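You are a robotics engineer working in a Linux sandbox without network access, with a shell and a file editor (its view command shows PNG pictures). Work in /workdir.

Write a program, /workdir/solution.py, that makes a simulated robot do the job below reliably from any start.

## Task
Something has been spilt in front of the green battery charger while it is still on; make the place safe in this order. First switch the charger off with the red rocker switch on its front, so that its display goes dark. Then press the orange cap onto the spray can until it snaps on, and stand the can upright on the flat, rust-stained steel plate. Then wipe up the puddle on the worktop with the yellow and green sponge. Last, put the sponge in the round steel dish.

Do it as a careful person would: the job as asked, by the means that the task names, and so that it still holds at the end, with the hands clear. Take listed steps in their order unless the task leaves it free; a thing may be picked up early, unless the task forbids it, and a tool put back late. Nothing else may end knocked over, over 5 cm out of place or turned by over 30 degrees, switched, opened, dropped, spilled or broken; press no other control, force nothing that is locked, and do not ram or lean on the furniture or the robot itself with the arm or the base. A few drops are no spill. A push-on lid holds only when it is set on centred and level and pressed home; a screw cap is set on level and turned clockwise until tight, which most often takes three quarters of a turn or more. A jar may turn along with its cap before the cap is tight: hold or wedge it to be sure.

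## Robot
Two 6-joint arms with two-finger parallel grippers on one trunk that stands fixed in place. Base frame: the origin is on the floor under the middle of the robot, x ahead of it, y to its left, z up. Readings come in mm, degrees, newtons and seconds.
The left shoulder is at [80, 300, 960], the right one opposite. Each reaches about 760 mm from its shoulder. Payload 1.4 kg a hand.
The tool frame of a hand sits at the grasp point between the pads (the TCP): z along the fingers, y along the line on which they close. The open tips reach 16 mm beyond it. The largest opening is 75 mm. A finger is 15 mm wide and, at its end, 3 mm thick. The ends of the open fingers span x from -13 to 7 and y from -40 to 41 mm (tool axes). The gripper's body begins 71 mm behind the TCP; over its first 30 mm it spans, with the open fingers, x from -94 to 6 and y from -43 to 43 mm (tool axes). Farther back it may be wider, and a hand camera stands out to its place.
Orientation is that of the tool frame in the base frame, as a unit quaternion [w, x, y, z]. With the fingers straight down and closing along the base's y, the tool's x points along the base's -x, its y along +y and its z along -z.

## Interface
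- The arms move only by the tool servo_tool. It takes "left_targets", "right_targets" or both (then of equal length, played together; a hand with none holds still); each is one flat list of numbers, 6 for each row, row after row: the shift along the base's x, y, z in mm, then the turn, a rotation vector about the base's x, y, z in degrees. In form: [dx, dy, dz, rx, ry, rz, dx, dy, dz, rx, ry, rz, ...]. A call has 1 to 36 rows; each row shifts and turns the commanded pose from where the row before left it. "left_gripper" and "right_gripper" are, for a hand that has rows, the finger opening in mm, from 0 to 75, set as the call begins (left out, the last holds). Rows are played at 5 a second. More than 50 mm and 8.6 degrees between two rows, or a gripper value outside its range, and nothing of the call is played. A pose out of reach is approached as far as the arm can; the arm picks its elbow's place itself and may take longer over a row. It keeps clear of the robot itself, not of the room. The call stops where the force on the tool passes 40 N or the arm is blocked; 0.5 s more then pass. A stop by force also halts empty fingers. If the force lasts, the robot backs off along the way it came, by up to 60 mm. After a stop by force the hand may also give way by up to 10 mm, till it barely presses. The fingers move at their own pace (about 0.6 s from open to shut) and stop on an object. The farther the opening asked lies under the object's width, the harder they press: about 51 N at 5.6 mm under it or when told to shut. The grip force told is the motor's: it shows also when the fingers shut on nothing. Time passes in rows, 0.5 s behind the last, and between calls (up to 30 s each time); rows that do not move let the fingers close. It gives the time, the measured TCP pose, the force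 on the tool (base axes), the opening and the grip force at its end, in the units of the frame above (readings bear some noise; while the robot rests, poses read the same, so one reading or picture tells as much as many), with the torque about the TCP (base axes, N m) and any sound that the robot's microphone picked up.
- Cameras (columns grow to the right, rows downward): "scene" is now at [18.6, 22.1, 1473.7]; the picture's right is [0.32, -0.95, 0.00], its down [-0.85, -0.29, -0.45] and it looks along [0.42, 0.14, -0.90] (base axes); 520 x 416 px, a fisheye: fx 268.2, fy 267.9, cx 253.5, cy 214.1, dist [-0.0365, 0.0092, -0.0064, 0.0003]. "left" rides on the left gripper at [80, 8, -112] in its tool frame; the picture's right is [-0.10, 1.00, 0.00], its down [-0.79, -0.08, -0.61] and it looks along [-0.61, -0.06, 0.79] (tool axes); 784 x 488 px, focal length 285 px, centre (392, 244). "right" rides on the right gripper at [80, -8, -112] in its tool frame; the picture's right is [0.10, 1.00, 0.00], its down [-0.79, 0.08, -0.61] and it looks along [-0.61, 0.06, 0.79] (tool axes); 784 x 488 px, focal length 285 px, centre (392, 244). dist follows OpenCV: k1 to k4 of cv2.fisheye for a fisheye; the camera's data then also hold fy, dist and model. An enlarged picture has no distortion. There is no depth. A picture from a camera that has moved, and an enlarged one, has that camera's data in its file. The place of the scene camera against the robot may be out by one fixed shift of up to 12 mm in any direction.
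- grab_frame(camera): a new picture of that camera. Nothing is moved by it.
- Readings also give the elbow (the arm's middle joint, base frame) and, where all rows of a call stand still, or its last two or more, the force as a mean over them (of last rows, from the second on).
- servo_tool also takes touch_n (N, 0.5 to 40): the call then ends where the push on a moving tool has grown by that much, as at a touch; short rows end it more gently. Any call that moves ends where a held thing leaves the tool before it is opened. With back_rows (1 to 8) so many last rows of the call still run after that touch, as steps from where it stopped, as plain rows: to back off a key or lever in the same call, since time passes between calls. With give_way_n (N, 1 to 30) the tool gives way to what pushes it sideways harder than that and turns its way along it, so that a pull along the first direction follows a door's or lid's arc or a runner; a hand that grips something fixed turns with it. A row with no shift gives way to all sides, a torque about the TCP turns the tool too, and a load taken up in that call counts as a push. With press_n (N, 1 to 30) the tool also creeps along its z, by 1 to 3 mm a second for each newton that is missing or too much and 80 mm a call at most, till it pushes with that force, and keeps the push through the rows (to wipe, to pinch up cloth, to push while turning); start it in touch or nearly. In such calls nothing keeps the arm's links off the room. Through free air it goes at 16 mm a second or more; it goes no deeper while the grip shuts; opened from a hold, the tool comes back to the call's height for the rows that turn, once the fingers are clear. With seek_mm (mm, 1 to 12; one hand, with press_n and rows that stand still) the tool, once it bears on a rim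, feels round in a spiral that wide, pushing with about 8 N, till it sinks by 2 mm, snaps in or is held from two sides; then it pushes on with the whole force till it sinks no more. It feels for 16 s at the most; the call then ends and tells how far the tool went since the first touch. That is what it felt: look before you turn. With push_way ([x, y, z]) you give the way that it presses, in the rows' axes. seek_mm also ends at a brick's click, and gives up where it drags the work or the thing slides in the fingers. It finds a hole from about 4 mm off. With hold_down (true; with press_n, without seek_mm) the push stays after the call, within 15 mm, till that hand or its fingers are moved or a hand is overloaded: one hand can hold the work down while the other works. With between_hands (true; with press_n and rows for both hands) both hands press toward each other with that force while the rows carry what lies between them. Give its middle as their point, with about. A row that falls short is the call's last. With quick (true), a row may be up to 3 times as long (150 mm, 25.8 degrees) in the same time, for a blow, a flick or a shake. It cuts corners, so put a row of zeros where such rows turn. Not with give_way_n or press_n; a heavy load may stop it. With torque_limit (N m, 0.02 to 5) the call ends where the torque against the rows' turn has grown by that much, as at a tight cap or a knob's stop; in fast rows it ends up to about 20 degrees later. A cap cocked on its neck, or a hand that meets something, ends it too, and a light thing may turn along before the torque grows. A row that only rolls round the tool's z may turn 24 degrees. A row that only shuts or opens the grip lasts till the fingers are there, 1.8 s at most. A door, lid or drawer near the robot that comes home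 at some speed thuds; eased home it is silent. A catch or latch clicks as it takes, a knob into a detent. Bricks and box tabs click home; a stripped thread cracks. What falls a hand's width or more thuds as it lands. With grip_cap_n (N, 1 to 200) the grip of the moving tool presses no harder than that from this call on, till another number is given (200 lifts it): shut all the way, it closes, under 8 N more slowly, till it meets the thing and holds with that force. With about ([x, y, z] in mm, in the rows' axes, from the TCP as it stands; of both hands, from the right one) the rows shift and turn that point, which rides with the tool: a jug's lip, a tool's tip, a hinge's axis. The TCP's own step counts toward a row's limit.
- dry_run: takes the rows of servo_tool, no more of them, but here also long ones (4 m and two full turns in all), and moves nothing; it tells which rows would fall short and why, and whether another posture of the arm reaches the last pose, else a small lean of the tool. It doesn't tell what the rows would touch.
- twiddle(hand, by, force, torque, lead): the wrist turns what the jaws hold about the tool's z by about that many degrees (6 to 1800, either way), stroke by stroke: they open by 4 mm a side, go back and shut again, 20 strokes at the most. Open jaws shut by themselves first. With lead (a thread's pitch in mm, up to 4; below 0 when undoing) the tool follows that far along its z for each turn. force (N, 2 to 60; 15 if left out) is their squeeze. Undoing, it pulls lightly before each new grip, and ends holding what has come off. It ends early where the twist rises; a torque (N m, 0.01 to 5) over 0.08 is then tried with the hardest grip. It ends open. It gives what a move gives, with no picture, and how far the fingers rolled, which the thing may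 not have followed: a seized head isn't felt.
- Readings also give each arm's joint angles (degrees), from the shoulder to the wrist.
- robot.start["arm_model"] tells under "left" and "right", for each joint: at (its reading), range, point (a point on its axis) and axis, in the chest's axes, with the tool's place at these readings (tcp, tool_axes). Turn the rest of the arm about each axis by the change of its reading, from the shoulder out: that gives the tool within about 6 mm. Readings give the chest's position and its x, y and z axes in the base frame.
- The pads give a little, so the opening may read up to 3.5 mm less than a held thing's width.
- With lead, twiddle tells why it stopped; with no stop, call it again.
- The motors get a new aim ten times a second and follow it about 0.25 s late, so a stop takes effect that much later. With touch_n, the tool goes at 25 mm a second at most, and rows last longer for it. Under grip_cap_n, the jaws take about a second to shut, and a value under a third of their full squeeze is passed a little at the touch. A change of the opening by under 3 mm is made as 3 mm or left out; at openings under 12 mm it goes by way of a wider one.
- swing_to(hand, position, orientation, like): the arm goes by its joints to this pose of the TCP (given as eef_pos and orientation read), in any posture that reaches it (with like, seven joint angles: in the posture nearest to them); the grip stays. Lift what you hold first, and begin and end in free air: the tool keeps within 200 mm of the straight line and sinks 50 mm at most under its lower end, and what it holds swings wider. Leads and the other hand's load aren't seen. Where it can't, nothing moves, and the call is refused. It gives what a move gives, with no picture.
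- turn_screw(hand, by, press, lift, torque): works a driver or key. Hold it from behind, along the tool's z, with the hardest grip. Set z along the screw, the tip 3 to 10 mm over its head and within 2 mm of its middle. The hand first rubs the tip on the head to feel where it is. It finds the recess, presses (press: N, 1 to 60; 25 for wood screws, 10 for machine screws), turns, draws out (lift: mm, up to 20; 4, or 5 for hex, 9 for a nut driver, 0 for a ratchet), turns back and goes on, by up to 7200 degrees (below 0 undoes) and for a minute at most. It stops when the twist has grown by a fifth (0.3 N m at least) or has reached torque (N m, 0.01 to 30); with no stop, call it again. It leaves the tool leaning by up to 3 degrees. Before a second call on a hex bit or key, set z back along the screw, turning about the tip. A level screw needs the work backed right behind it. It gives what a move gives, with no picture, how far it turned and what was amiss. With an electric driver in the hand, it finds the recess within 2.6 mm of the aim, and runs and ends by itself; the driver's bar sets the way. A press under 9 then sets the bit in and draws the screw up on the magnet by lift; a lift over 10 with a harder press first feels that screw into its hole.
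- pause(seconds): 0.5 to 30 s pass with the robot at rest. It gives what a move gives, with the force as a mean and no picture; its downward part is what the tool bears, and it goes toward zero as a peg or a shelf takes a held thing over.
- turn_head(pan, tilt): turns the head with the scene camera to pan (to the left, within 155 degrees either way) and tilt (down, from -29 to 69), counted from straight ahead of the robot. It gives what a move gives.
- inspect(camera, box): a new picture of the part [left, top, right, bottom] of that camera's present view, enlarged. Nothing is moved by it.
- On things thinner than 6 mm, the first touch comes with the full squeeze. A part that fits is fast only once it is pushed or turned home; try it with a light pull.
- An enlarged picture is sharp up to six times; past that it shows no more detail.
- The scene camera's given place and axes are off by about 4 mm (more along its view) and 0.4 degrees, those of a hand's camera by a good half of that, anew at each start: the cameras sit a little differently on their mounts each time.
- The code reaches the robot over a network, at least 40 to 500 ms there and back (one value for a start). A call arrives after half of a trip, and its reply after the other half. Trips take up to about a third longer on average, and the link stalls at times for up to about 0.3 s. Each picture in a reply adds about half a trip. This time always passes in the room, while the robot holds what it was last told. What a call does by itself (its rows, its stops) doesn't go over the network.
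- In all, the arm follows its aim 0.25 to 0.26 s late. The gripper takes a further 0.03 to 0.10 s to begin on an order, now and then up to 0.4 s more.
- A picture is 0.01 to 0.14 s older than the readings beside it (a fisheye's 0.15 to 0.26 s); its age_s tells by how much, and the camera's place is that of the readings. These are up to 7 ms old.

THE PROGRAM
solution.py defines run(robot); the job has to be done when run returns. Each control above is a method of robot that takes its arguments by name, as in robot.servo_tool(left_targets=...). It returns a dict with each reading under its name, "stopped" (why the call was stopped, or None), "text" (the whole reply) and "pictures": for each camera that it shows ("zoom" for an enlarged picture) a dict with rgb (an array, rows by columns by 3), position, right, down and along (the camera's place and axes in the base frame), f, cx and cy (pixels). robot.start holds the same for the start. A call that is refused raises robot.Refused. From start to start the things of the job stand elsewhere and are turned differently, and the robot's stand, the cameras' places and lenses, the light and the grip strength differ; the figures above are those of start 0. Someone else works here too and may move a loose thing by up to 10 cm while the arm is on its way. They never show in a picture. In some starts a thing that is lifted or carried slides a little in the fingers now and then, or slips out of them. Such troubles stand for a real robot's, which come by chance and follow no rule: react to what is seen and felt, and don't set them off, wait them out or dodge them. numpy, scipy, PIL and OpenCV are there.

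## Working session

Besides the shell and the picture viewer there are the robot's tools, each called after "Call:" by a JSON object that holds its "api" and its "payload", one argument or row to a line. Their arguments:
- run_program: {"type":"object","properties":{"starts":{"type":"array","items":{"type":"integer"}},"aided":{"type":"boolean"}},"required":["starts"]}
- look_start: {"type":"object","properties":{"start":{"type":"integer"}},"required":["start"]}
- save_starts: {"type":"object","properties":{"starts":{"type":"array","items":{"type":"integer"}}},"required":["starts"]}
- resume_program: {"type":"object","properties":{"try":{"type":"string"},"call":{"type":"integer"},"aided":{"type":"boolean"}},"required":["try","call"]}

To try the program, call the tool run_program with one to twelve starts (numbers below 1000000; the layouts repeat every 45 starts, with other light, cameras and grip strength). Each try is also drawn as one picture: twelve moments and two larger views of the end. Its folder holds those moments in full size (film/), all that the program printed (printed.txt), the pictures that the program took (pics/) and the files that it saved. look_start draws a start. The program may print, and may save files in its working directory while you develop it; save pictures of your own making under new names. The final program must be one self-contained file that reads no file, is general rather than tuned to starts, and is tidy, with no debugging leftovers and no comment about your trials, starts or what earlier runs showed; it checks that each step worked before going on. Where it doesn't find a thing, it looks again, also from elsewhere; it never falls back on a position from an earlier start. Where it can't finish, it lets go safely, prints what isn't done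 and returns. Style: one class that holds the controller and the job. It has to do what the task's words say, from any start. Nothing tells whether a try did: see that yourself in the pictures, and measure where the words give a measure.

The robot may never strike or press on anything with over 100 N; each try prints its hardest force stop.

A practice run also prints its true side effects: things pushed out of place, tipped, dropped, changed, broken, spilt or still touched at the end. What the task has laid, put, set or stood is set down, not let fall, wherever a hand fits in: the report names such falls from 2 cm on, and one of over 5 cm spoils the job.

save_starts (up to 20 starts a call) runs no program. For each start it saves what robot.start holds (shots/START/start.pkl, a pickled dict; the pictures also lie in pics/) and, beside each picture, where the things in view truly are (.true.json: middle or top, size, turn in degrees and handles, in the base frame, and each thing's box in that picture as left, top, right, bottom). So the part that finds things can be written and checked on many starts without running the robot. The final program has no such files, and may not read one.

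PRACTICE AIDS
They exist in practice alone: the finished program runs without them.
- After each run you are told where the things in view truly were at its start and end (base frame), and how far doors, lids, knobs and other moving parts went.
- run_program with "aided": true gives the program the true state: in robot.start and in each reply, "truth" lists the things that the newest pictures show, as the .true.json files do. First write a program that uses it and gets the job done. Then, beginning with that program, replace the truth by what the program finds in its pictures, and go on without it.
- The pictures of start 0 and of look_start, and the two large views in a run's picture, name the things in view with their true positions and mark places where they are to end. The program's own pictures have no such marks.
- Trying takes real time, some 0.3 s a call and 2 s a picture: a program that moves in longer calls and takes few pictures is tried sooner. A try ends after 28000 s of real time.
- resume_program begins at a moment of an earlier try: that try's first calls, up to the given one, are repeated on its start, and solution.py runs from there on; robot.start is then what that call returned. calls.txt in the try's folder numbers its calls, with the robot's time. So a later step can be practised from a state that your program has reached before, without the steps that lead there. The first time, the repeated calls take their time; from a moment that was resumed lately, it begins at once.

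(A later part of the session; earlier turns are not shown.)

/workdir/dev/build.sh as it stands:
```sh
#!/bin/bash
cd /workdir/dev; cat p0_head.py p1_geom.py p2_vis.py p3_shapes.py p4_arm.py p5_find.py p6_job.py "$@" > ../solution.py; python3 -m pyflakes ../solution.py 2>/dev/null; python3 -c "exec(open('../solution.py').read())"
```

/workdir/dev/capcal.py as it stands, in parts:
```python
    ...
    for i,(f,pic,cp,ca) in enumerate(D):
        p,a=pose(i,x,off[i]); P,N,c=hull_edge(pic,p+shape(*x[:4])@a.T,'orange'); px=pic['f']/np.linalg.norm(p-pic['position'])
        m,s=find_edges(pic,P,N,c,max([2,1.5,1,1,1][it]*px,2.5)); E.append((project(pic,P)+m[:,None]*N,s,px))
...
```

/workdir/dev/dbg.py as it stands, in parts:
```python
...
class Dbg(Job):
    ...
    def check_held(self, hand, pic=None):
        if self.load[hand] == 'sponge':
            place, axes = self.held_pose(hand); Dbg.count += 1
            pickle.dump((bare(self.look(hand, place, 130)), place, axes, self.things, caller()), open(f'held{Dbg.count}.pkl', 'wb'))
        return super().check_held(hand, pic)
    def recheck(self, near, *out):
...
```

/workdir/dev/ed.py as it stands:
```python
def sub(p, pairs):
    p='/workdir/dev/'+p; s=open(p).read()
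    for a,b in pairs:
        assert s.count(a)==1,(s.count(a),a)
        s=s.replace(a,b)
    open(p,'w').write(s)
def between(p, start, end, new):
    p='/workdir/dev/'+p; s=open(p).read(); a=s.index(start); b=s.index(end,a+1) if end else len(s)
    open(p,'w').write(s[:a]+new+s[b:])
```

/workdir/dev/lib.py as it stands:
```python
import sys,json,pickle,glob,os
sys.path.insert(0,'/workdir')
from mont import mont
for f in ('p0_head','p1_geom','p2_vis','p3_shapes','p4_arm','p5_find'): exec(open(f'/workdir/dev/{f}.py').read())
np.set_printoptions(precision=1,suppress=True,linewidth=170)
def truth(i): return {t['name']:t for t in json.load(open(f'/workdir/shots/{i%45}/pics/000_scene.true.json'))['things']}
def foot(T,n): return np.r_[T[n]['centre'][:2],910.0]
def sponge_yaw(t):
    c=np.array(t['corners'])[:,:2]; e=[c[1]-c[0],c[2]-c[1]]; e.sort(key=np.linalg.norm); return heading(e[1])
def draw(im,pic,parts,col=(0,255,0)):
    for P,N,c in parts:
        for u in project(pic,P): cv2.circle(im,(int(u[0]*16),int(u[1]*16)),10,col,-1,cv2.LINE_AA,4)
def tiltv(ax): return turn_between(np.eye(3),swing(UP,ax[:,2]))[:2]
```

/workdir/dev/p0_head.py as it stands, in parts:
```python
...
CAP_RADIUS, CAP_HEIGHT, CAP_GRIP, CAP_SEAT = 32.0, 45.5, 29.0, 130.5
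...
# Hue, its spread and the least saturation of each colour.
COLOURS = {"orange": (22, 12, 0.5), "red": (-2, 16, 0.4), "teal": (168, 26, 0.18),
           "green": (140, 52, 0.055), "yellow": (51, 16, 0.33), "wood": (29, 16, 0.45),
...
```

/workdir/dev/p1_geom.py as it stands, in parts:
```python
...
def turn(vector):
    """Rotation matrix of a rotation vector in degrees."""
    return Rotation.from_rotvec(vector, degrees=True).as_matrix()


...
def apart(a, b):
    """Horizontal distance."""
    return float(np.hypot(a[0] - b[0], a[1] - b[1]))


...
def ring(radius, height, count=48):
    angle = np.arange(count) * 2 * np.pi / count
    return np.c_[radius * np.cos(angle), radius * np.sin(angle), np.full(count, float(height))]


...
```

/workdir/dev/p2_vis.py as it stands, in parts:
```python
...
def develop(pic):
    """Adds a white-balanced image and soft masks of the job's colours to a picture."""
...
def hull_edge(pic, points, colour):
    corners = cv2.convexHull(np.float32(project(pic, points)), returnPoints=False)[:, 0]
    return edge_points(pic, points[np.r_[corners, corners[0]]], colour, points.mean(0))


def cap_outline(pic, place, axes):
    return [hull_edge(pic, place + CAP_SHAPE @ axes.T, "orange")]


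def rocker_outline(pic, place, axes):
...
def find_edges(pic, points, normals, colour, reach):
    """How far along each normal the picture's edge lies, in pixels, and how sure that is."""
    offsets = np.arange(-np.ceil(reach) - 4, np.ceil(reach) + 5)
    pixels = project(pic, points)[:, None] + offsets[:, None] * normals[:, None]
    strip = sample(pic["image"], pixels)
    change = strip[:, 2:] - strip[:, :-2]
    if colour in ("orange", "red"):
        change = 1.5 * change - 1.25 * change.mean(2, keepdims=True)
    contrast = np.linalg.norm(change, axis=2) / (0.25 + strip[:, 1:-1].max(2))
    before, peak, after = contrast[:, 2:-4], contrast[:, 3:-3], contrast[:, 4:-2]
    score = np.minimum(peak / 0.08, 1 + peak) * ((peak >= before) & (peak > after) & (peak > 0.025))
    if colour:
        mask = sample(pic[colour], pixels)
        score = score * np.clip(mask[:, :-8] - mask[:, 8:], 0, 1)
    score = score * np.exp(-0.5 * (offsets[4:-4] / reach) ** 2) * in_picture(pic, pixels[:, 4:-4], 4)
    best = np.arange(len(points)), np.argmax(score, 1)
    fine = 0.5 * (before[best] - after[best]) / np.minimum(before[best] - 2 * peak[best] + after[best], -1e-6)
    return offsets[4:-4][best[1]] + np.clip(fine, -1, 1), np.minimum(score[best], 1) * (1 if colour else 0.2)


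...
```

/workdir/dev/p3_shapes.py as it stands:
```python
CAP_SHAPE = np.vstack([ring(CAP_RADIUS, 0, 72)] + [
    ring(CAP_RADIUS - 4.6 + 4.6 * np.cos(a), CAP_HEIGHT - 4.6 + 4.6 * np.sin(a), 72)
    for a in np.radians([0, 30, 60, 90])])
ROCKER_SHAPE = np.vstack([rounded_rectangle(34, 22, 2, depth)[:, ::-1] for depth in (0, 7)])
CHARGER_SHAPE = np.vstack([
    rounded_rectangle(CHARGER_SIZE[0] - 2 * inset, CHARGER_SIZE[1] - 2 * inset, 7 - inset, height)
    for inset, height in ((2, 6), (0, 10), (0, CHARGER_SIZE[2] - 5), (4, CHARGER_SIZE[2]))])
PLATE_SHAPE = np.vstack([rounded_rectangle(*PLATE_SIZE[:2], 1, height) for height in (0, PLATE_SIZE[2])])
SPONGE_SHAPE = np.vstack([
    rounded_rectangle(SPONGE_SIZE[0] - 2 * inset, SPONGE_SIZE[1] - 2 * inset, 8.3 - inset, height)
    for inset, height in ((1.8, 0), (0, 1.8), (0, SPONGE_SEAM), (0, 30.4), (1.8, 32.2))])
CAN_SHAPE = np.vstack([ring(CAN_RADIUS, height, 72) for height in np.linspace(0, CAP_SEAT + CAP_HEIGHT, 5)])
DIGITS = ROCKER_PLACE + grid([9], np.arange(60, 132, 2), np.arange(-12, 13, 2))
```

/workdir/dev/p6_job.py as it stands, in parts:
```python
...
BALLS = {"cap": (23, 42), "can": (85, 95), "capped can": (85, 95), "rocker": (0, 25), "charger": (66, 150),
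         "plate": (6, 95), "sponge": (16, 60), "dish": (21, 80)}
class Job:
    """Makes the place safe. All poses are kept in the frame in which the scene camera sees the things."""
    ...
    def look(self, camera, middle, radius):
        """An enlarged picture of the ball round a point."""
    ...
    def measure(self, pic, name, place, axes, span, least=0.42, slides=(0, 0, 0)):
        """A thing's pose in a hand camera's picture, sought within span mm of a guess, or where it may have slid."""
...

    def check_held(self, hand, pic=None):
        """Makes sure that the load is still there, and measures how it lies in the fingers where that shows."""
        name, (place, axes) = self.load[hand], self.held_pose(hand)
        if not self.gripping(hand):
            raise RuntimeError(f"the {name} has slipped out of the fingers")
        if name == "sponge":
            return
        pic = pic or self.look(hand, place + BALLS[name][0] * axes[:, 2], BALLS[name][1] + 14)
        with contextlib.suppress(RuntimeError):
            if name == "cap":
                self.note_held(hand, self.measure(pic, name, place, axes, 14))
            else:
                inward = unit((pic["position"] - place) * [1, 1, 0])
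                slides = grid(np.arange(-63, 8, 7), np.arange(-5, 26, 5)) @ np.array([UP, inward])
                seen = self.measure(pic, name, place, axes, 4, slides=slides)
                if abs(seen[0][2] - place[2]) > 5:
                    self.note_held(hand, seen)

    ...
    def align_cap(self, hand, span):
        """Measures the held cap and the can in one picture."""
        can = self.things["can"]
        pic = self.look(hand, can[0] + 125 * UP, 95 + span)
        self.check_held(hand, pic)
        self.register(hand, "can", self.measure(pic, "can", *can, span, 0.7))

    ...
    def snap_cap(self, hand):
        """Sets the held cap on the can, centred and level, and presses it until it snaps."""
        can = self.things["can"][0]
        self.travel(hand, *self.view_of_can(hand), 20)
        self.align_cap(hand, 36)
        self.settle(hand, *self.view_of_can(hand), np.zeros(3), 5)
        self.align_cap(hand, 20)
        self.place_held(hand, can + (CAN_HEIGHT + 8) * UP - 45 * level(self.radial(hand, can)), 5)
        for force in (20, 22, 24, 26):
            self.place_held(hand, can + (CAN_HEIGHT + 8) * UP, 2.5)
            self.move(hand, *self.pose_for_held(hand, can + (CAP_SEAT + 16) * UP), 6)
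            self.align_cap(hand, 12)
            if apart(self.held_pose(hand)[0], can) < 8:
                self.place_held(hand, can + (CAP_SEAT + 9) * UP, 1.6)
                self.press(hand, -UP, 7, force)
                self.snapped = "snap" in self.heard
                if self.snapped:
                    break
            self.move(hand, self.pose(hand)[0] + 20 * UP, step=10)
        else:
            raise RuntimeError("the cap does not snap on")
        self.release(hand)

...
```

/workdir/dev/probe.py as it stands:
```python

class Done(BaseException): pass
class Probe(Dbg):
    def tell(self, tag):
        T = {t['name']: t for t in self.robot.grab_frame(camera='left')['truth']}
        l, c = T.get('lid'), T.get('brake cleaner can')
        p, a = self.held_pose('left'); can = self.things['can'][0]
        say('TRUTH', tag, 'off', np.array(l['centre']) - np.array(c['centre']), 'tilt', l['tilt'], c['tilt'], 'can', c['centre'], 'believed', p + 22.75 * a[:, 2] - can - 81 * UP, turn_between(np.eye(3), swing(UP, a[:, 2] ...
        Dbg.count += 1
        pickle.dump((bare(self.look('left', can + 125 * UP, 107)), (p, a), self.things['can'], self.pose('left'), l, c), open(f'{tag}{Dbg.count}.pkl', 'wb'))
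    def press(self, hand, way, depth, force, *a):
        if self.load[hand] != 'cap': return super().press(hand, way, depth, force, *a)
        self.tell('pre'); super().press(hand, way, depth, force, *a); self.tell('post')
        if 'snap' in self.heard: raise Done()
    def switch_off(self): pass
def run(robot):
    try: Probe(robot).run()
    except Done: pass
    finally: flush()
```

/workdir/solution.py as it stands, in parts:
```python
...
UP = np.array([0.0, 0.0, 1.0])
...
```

```bash
cd /workdir; cp -r dev dev_bak_048; cat dev/ed.py; python3 - <<'E'
exec(open('dev/ed.py').read())
sub('dev/p0_head.py',[('''COLOURS = {"orange": (22, 12, 0.5), "red": (-2, 16, 0.4), "teal": (168, 26, 0.18),''','''COLOURS = {"orange": (22, 12, 0.5), "pale orange": (18, 17, 0.15), "red": (-2, 16, 0.4), "teal": (168, 26, 0.18),''')])
sub('dev/p2_vis.py',[('''def cap_outline(pic, place, axes):
    return [hull_edge(pic, place + CAP_SHAPE @ axes.T, "orange")]''','''def cap_outline(pic, place, axes):
    """The cap's whole edge, which from near is paled by glare."""
    colour = "pale orange" if apart(pic["position"], place) < 330 else "orange"
    return [hull_edge(pic, place + CAP_SHAPE @ axes.T, colour)]'''),('if colour in ("orange", "red"):','if colour in ("orange", "pale orange", "red"):')])
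E
sed -i "s/a.T,'orange')/a.T,'pale orange')/" dev/capcal.py; python3 dev/capcal.py; grep -n "def apart" -A3 dev/p1_geom.py; grep -n "CAP_RADIUS\|CAP_HEIGHT\|CAP_SEAT" dev/p[0-6]_[a-z]*.py | grep -v _old
```

```text
def sub(p, pairs):
    p='/workdir/dev/'+p; s=open(p).read()
    for a,b in pairs:
        assert s.count(a)==1,(s.count(a),a)
        s=s.replace(a,b)
    open(p,'w').write(s)
def between(p, start, end, new):
    p='/workdir/dev/'+p; s=open(p).read(); a=s.index(start); b=s.index(end,a+1) if end else len(s)
    open(p,'w').write(s[:a]+new+s[b:])
42:def apart(a, b):
43-    """Horizontal distance."""
44-    return float(np.hypot(a[0] - b[0], a[1] - b[1]))
45-
dev/p0_head.py:25:CAP_RADIUS, CAP_HEIGHT, CAP_GRIP, CAP_SEAT = 32.0, 45.5, 29.0, 130.5
dev/p2_vis.py:146:        parts += [(points, normals, colour), (points + (CAP_SEAT - BAND_TOP) * axes[:, 2], -normals, colour)]
dev/p2_vis.py:147:    points, normals, colour = cap_outline(pic, place + CAP_SEAT * axes[:, 2], axes)[0]
dev/p2_vis.py:148:    height = (points - place) @ axes[:, 2] - CAP_SEAT
dev/p3_shapes.py:1:CAP_SHAPE = np.vstack([ring(CAP_RADIUS, 0, 72)] + [
dev/p3_shapes.py:2:    ring(CAP_RADIUS - 4.6 + 4.6 * np.cos(a), CAP_HEIGHT - 4.6 + 4.6 * np.sin(a), 72)
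dev/p3_shapes.py:12:CAN_SHAPE = np.vstack([ring(CAN_RADIUS, height, 72) for height in np.linspace(0, CAP_SEAT + CAP_HEIGHT, 5)])
dev/p4_arm.py:108:              "can": [(140, 33), (CAN_HEIGHT, 18)], "cap": [(CAP_HEIGHT, 33)],
dev/p4_arm.py:109:              "capped can": [(CAP_SEAT + CAP_HEIGHT, 33)],
dev/p5_find.py:36:    patches = standing(pic, "orange", 1200, height + CAP_HEIGHT / 2)
dev/p5_find.py:42:    return spot_cap(pic, capped_can_outline, CAP_SEAT)
dev/p6_job.py:516:        way = rays(view, [view["cx"], 0]) + 1.5 * unit(foot - CAP_RADIUS * out - view["position"])
dev/p6_job.py:530:            self.move(hand, *self.pose_for_held(hand, can + (CAP_SEAT + 16) * UP), 6)
dev/p6_job.py:533:                self.place_held(hand, can + (CAP_SEAT + 9) * UP, 1.6)Traceback (most recent call last):
  File "<stdin>", line 2, in <module>
  File "<string>", line 2, in sub
FileNotFoundError: [Errno 2] No such file or directory: '/workdir/dev/dev/p0_head.py'
Traceback (most recent call last):
  File "/workdir/dev/capcal.py", line 22, in <module>
    m,s=find_edges(pic,P,N,c,max([2,1.5,1,1,1][it]*px,2.5)); E.append((project(pic,P)+m[:,None]*N,s,px))
        ~~~~~~~~~~^^^^^^^^^^^^^^^^^^^^^^^^^^^^^^^^^^^^^^^^^
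  File "<string>", line 180, in find_edges
KeyError: 'pale orange'
```

```bash
cd /workdir; python3 - <<'E'
exec(open('dev/ed.py').read())
sub('p0_head.py',[('''COLOURS = {"orange": (22, 12, 0.5), "red": (-2, 16, 0.4), "teal": (168, 26, 0.18),''','''COLOURS = {"orange": (22, 12, 0.5), "pale orange": (18, 17, 0.15), "red": (-2, 16, 0.4), "teal": (168, 26, 0.18),''')])
sub('p2_vis.py',[('''def cap_outline(pic, place, axes):
    return [hull_edge(pic, place + CAP_SHAPE @ axes.T, "orange")]''','''def cap_outline(pic, place, axes):
    """The cap's whole edge, which from near is paled by glare."""
    colour = "pale orange" if apart(pic["position"], place) < 330 else "orange"
    return [hull_edge(pic, place + CAP_SHAPE @ axes.T, colour)]'''),('if colour in ("orange", "red"):','if colour in ("orange", "pale orange", "red"):')])
E
python3 dev/capcal.py; grep -h "can_outline\|fit.*_can " runs/045_start138/log.txt | head -3
```

```text
[32.42, 31.72, 5.31, 44.62, 129.98] 21.747917894750653
[32.4, 31.75, 5.32, 44.61, 129.98] 16.994798554540257
[32.39, 31.76, 5.32, 44.61, 129.98] 14.408219899922278
[32.39, 31.76, 5.32, 44.61, 129.98] 14.412173855554068
[32.39, 31.76, 5.32, 44.61, 129.98] 14.41673238903624
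[[ 0.1 -0.  -0.3  0.2  0.4 -0. ]
 [ 0.   0.1 -0.2  0.3  0.4 -0. ]
 [ 0.  -0.   0.   0.2 -0.  -0. ]
 [-0.1 -0.1 -0.3  0.2  0.4  0. ]
 [ 0.2 -0.1  0.6 -0.3 -1.2 -0. ]
 [ 0.   0.1 -0.1  0.  -0.2 -0. ]
 [ 0.1  0.1 -0.1  0.3  0.1 -0. ]
 [ 0.  -0.1 -0.1  0.4  0.1  0. ]
 [-0.9  0.1  0.3  0.  -0.5 -0. ]]
fit27_can snap_cap/align_cap d [-6.9 -4.1 1.7] rot [-0.8 -0.5 -0.1] share 1.00 shift [-3.5 -4.2 9.3] skew [-1.7 -2.6 -0. ]
fit29_can snap_cap/align_cap d [-0.2 -1.5 -0.2] rot [-0.1 -0.2 -0.1] share 1.00 shift [-3.1 -2.8 9.9] skew [-1.6 -2.4 -0. ]
fit31_can snap_cap/align_cap d [2.2 1.2 1.7] rot [0. -0. -0.] share 1.00 shift [-5.2 -4.  8.2] skew [-1.6 -2.3 -0. ]
```

```bash
cd /workdir; python3 - <<'E'
exec(open('dev/ed.py').read())
sub('p0_head.py',[('32.0, 45.5, 29.0, 130.5','32.4, 44.6, 29.0, 130.0')])
between('p3_shapes.py','CAP_SHAPE =','ROCKER_SHAPE','''CAP_SHAPE = np.vstack([ring(CAP_RADIUS, 0, 72)] + [
    ring(CAP_RADIUS - 5.95 + 5.3 * np.cos(a), CAP_HEIGHT - 5.3 + 5.3 * np.sin(a), 72)
    for a in np.radians([0, 22, 45, 68, 90])])
''')
E
python3 dev/capev.py; python3 dev/capev.py "METHOD=lambda pic,p,a,first: Job.measure(None,pic,'cap',p,a,12)"
cat > /tmp/pert.py <<'E'
exec(open('dev/lib.py').read()); exec(open('dev/p6_job.py').read())
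S=pickle.load(open('dev/capset.pkl','rb'))[::3]
for k in (0,-1):
  for span in (12,14):
    out=[]
    for run,free,seq in S:
        pic,name,p,a,ar,kw=pickle.load(open(f'{run}/{seq[k]}.pkl','rb')); pic=develop(pic)
        for _ in range(2): p,a=Job.measure(None,pic,'cap',p,a,14)
        for s in (-6,6):
            R=turn([0,s,0]); m=p+29*a[:,2]; q,b=Job.measure(None,pic,'cap',m+R@(p-m),R@a,span)
            out.append(abs((tiltv(b)-tiltv(a))[1]))
    print(k,span,np.percentile(out,[10,50,90,100]))
E
python3 /tmp/pert.py
```

```text
lift mean [-0.2  0.   0. ] [-0.1  0.1] sd [0.5 0.1 0.2] [0.5 0.2] d 50/90/max [0.5 0.7 1.6] tilt [0.2 0.8 2.1] share 0.87 0.93
view1 mean [ 0.1 -0.   0. ] [-0. -0.] sd [0.1 0.  0.1] [0.1 0.1] d 50/90/max [0.2 0.3 0.5] tilt [0.1 0.3 0.4] share 0.60 0.66
view2 mean [ 0.2 -0.  -0.1] [0.1 0. ] sd [0.2 0.1 0.1] [0.2 0.1] d 50/90/max [0.2 0.4 0.7] tilt [0.2 0.4 0.6] share 0.58 0.61
over mean [-0.2  0.  -0.1] [-0.1 -0. ] sd [0.3 0.1 0.7] [0.6 0.2] d 50/90/max [0.2 0.5 5.5] tilt [0.3 0.9 3.4] share 0.67 0.74
free share [0.58, 0.91, 0.98]
lift mean [-0.2  0.  -0. ] [-0.  0.] sd [0.5 0.1 0.2] [0.3 0.2] d 50/90/max [0.5 0.7 1.5] tilt [0.2 0.5 1.7] share 0.85 0.93
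view1 mean [ 0.1 -0.   0. ] [-0. -0.] sd [0.1 0.  0.1] [0.1 0.1] d 50/90/max [0.1 0.3 0.5] tilt [0.1 0.2 0.3] share 0.59 0.66
view2 mean [ 0.2 -0.  -0. ] [0. 0.] sd [0.2 0.1 0.1] [0.1 0.1] d 50/90/max [0.2 0.5 0.7] tilt [0.1 0.3 0.5] share 0.58 0.61
over mean [-0.2  0.  -0.1] [-0. -0.] sd [0.3 0.1 0.7] [0.4 0.1] d 50/90/max [0.2 0.4 5.6] tilt [0.2 0.5 1.2] share 0.66 0.75
free share [0.58, 0.91, 0.98]
0 12 [1.2 2.8 4.1 4.9]
0 14 [0.1 0.3 3.2 3.9]
-1 12 [3.7 4.6 5.2 8.7]
-1 14 [ 0.2  0.6  5.3 11. ]
```

```bash
cd /workdir; python3 - <<'E'
exec(open('dev/ed.py').read())
sub('p6_job.py',[('def check_held(self, hand, pic=None):','def check_held(self, hand):'),
('pic = pic or self.look(hand, place + BALLS[name][0] * axes[:, 2], BALLS[name][1] + 14)','pic = self.look(hand, place + BALLS[name][0] * axes[:, 2], BALLS[name][1] + 14)'),
('''        """Measures the held cap and the can in one picture."""
        can = self.things["can"]
        pic = self.look(hand, can[0] + 125 * UP, 95 + span)
        self.check_held(hand, pic)
''','''        """Measures the held cap and the can from the same place."""
        self.check_held(hand)
        can = self.things["can"]
        pic = self.look(hand, can[0] + 125 * UP, 95 + span)
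'''),('for force in (20, 22, 24, 26):','for force in (20, 22, 23, 24):')])
sub('dbg.py',[('def check_held(self, hand, pic=None):','def check_held(self, hand):'),('super().check_held(hand, pic)','super().check_held(hand)')])
E
dev/build.sh dbg.py probe.py; python3 -c "import ast;ast.parse(open('solution.py').read())"
```

```text
(no output)
```

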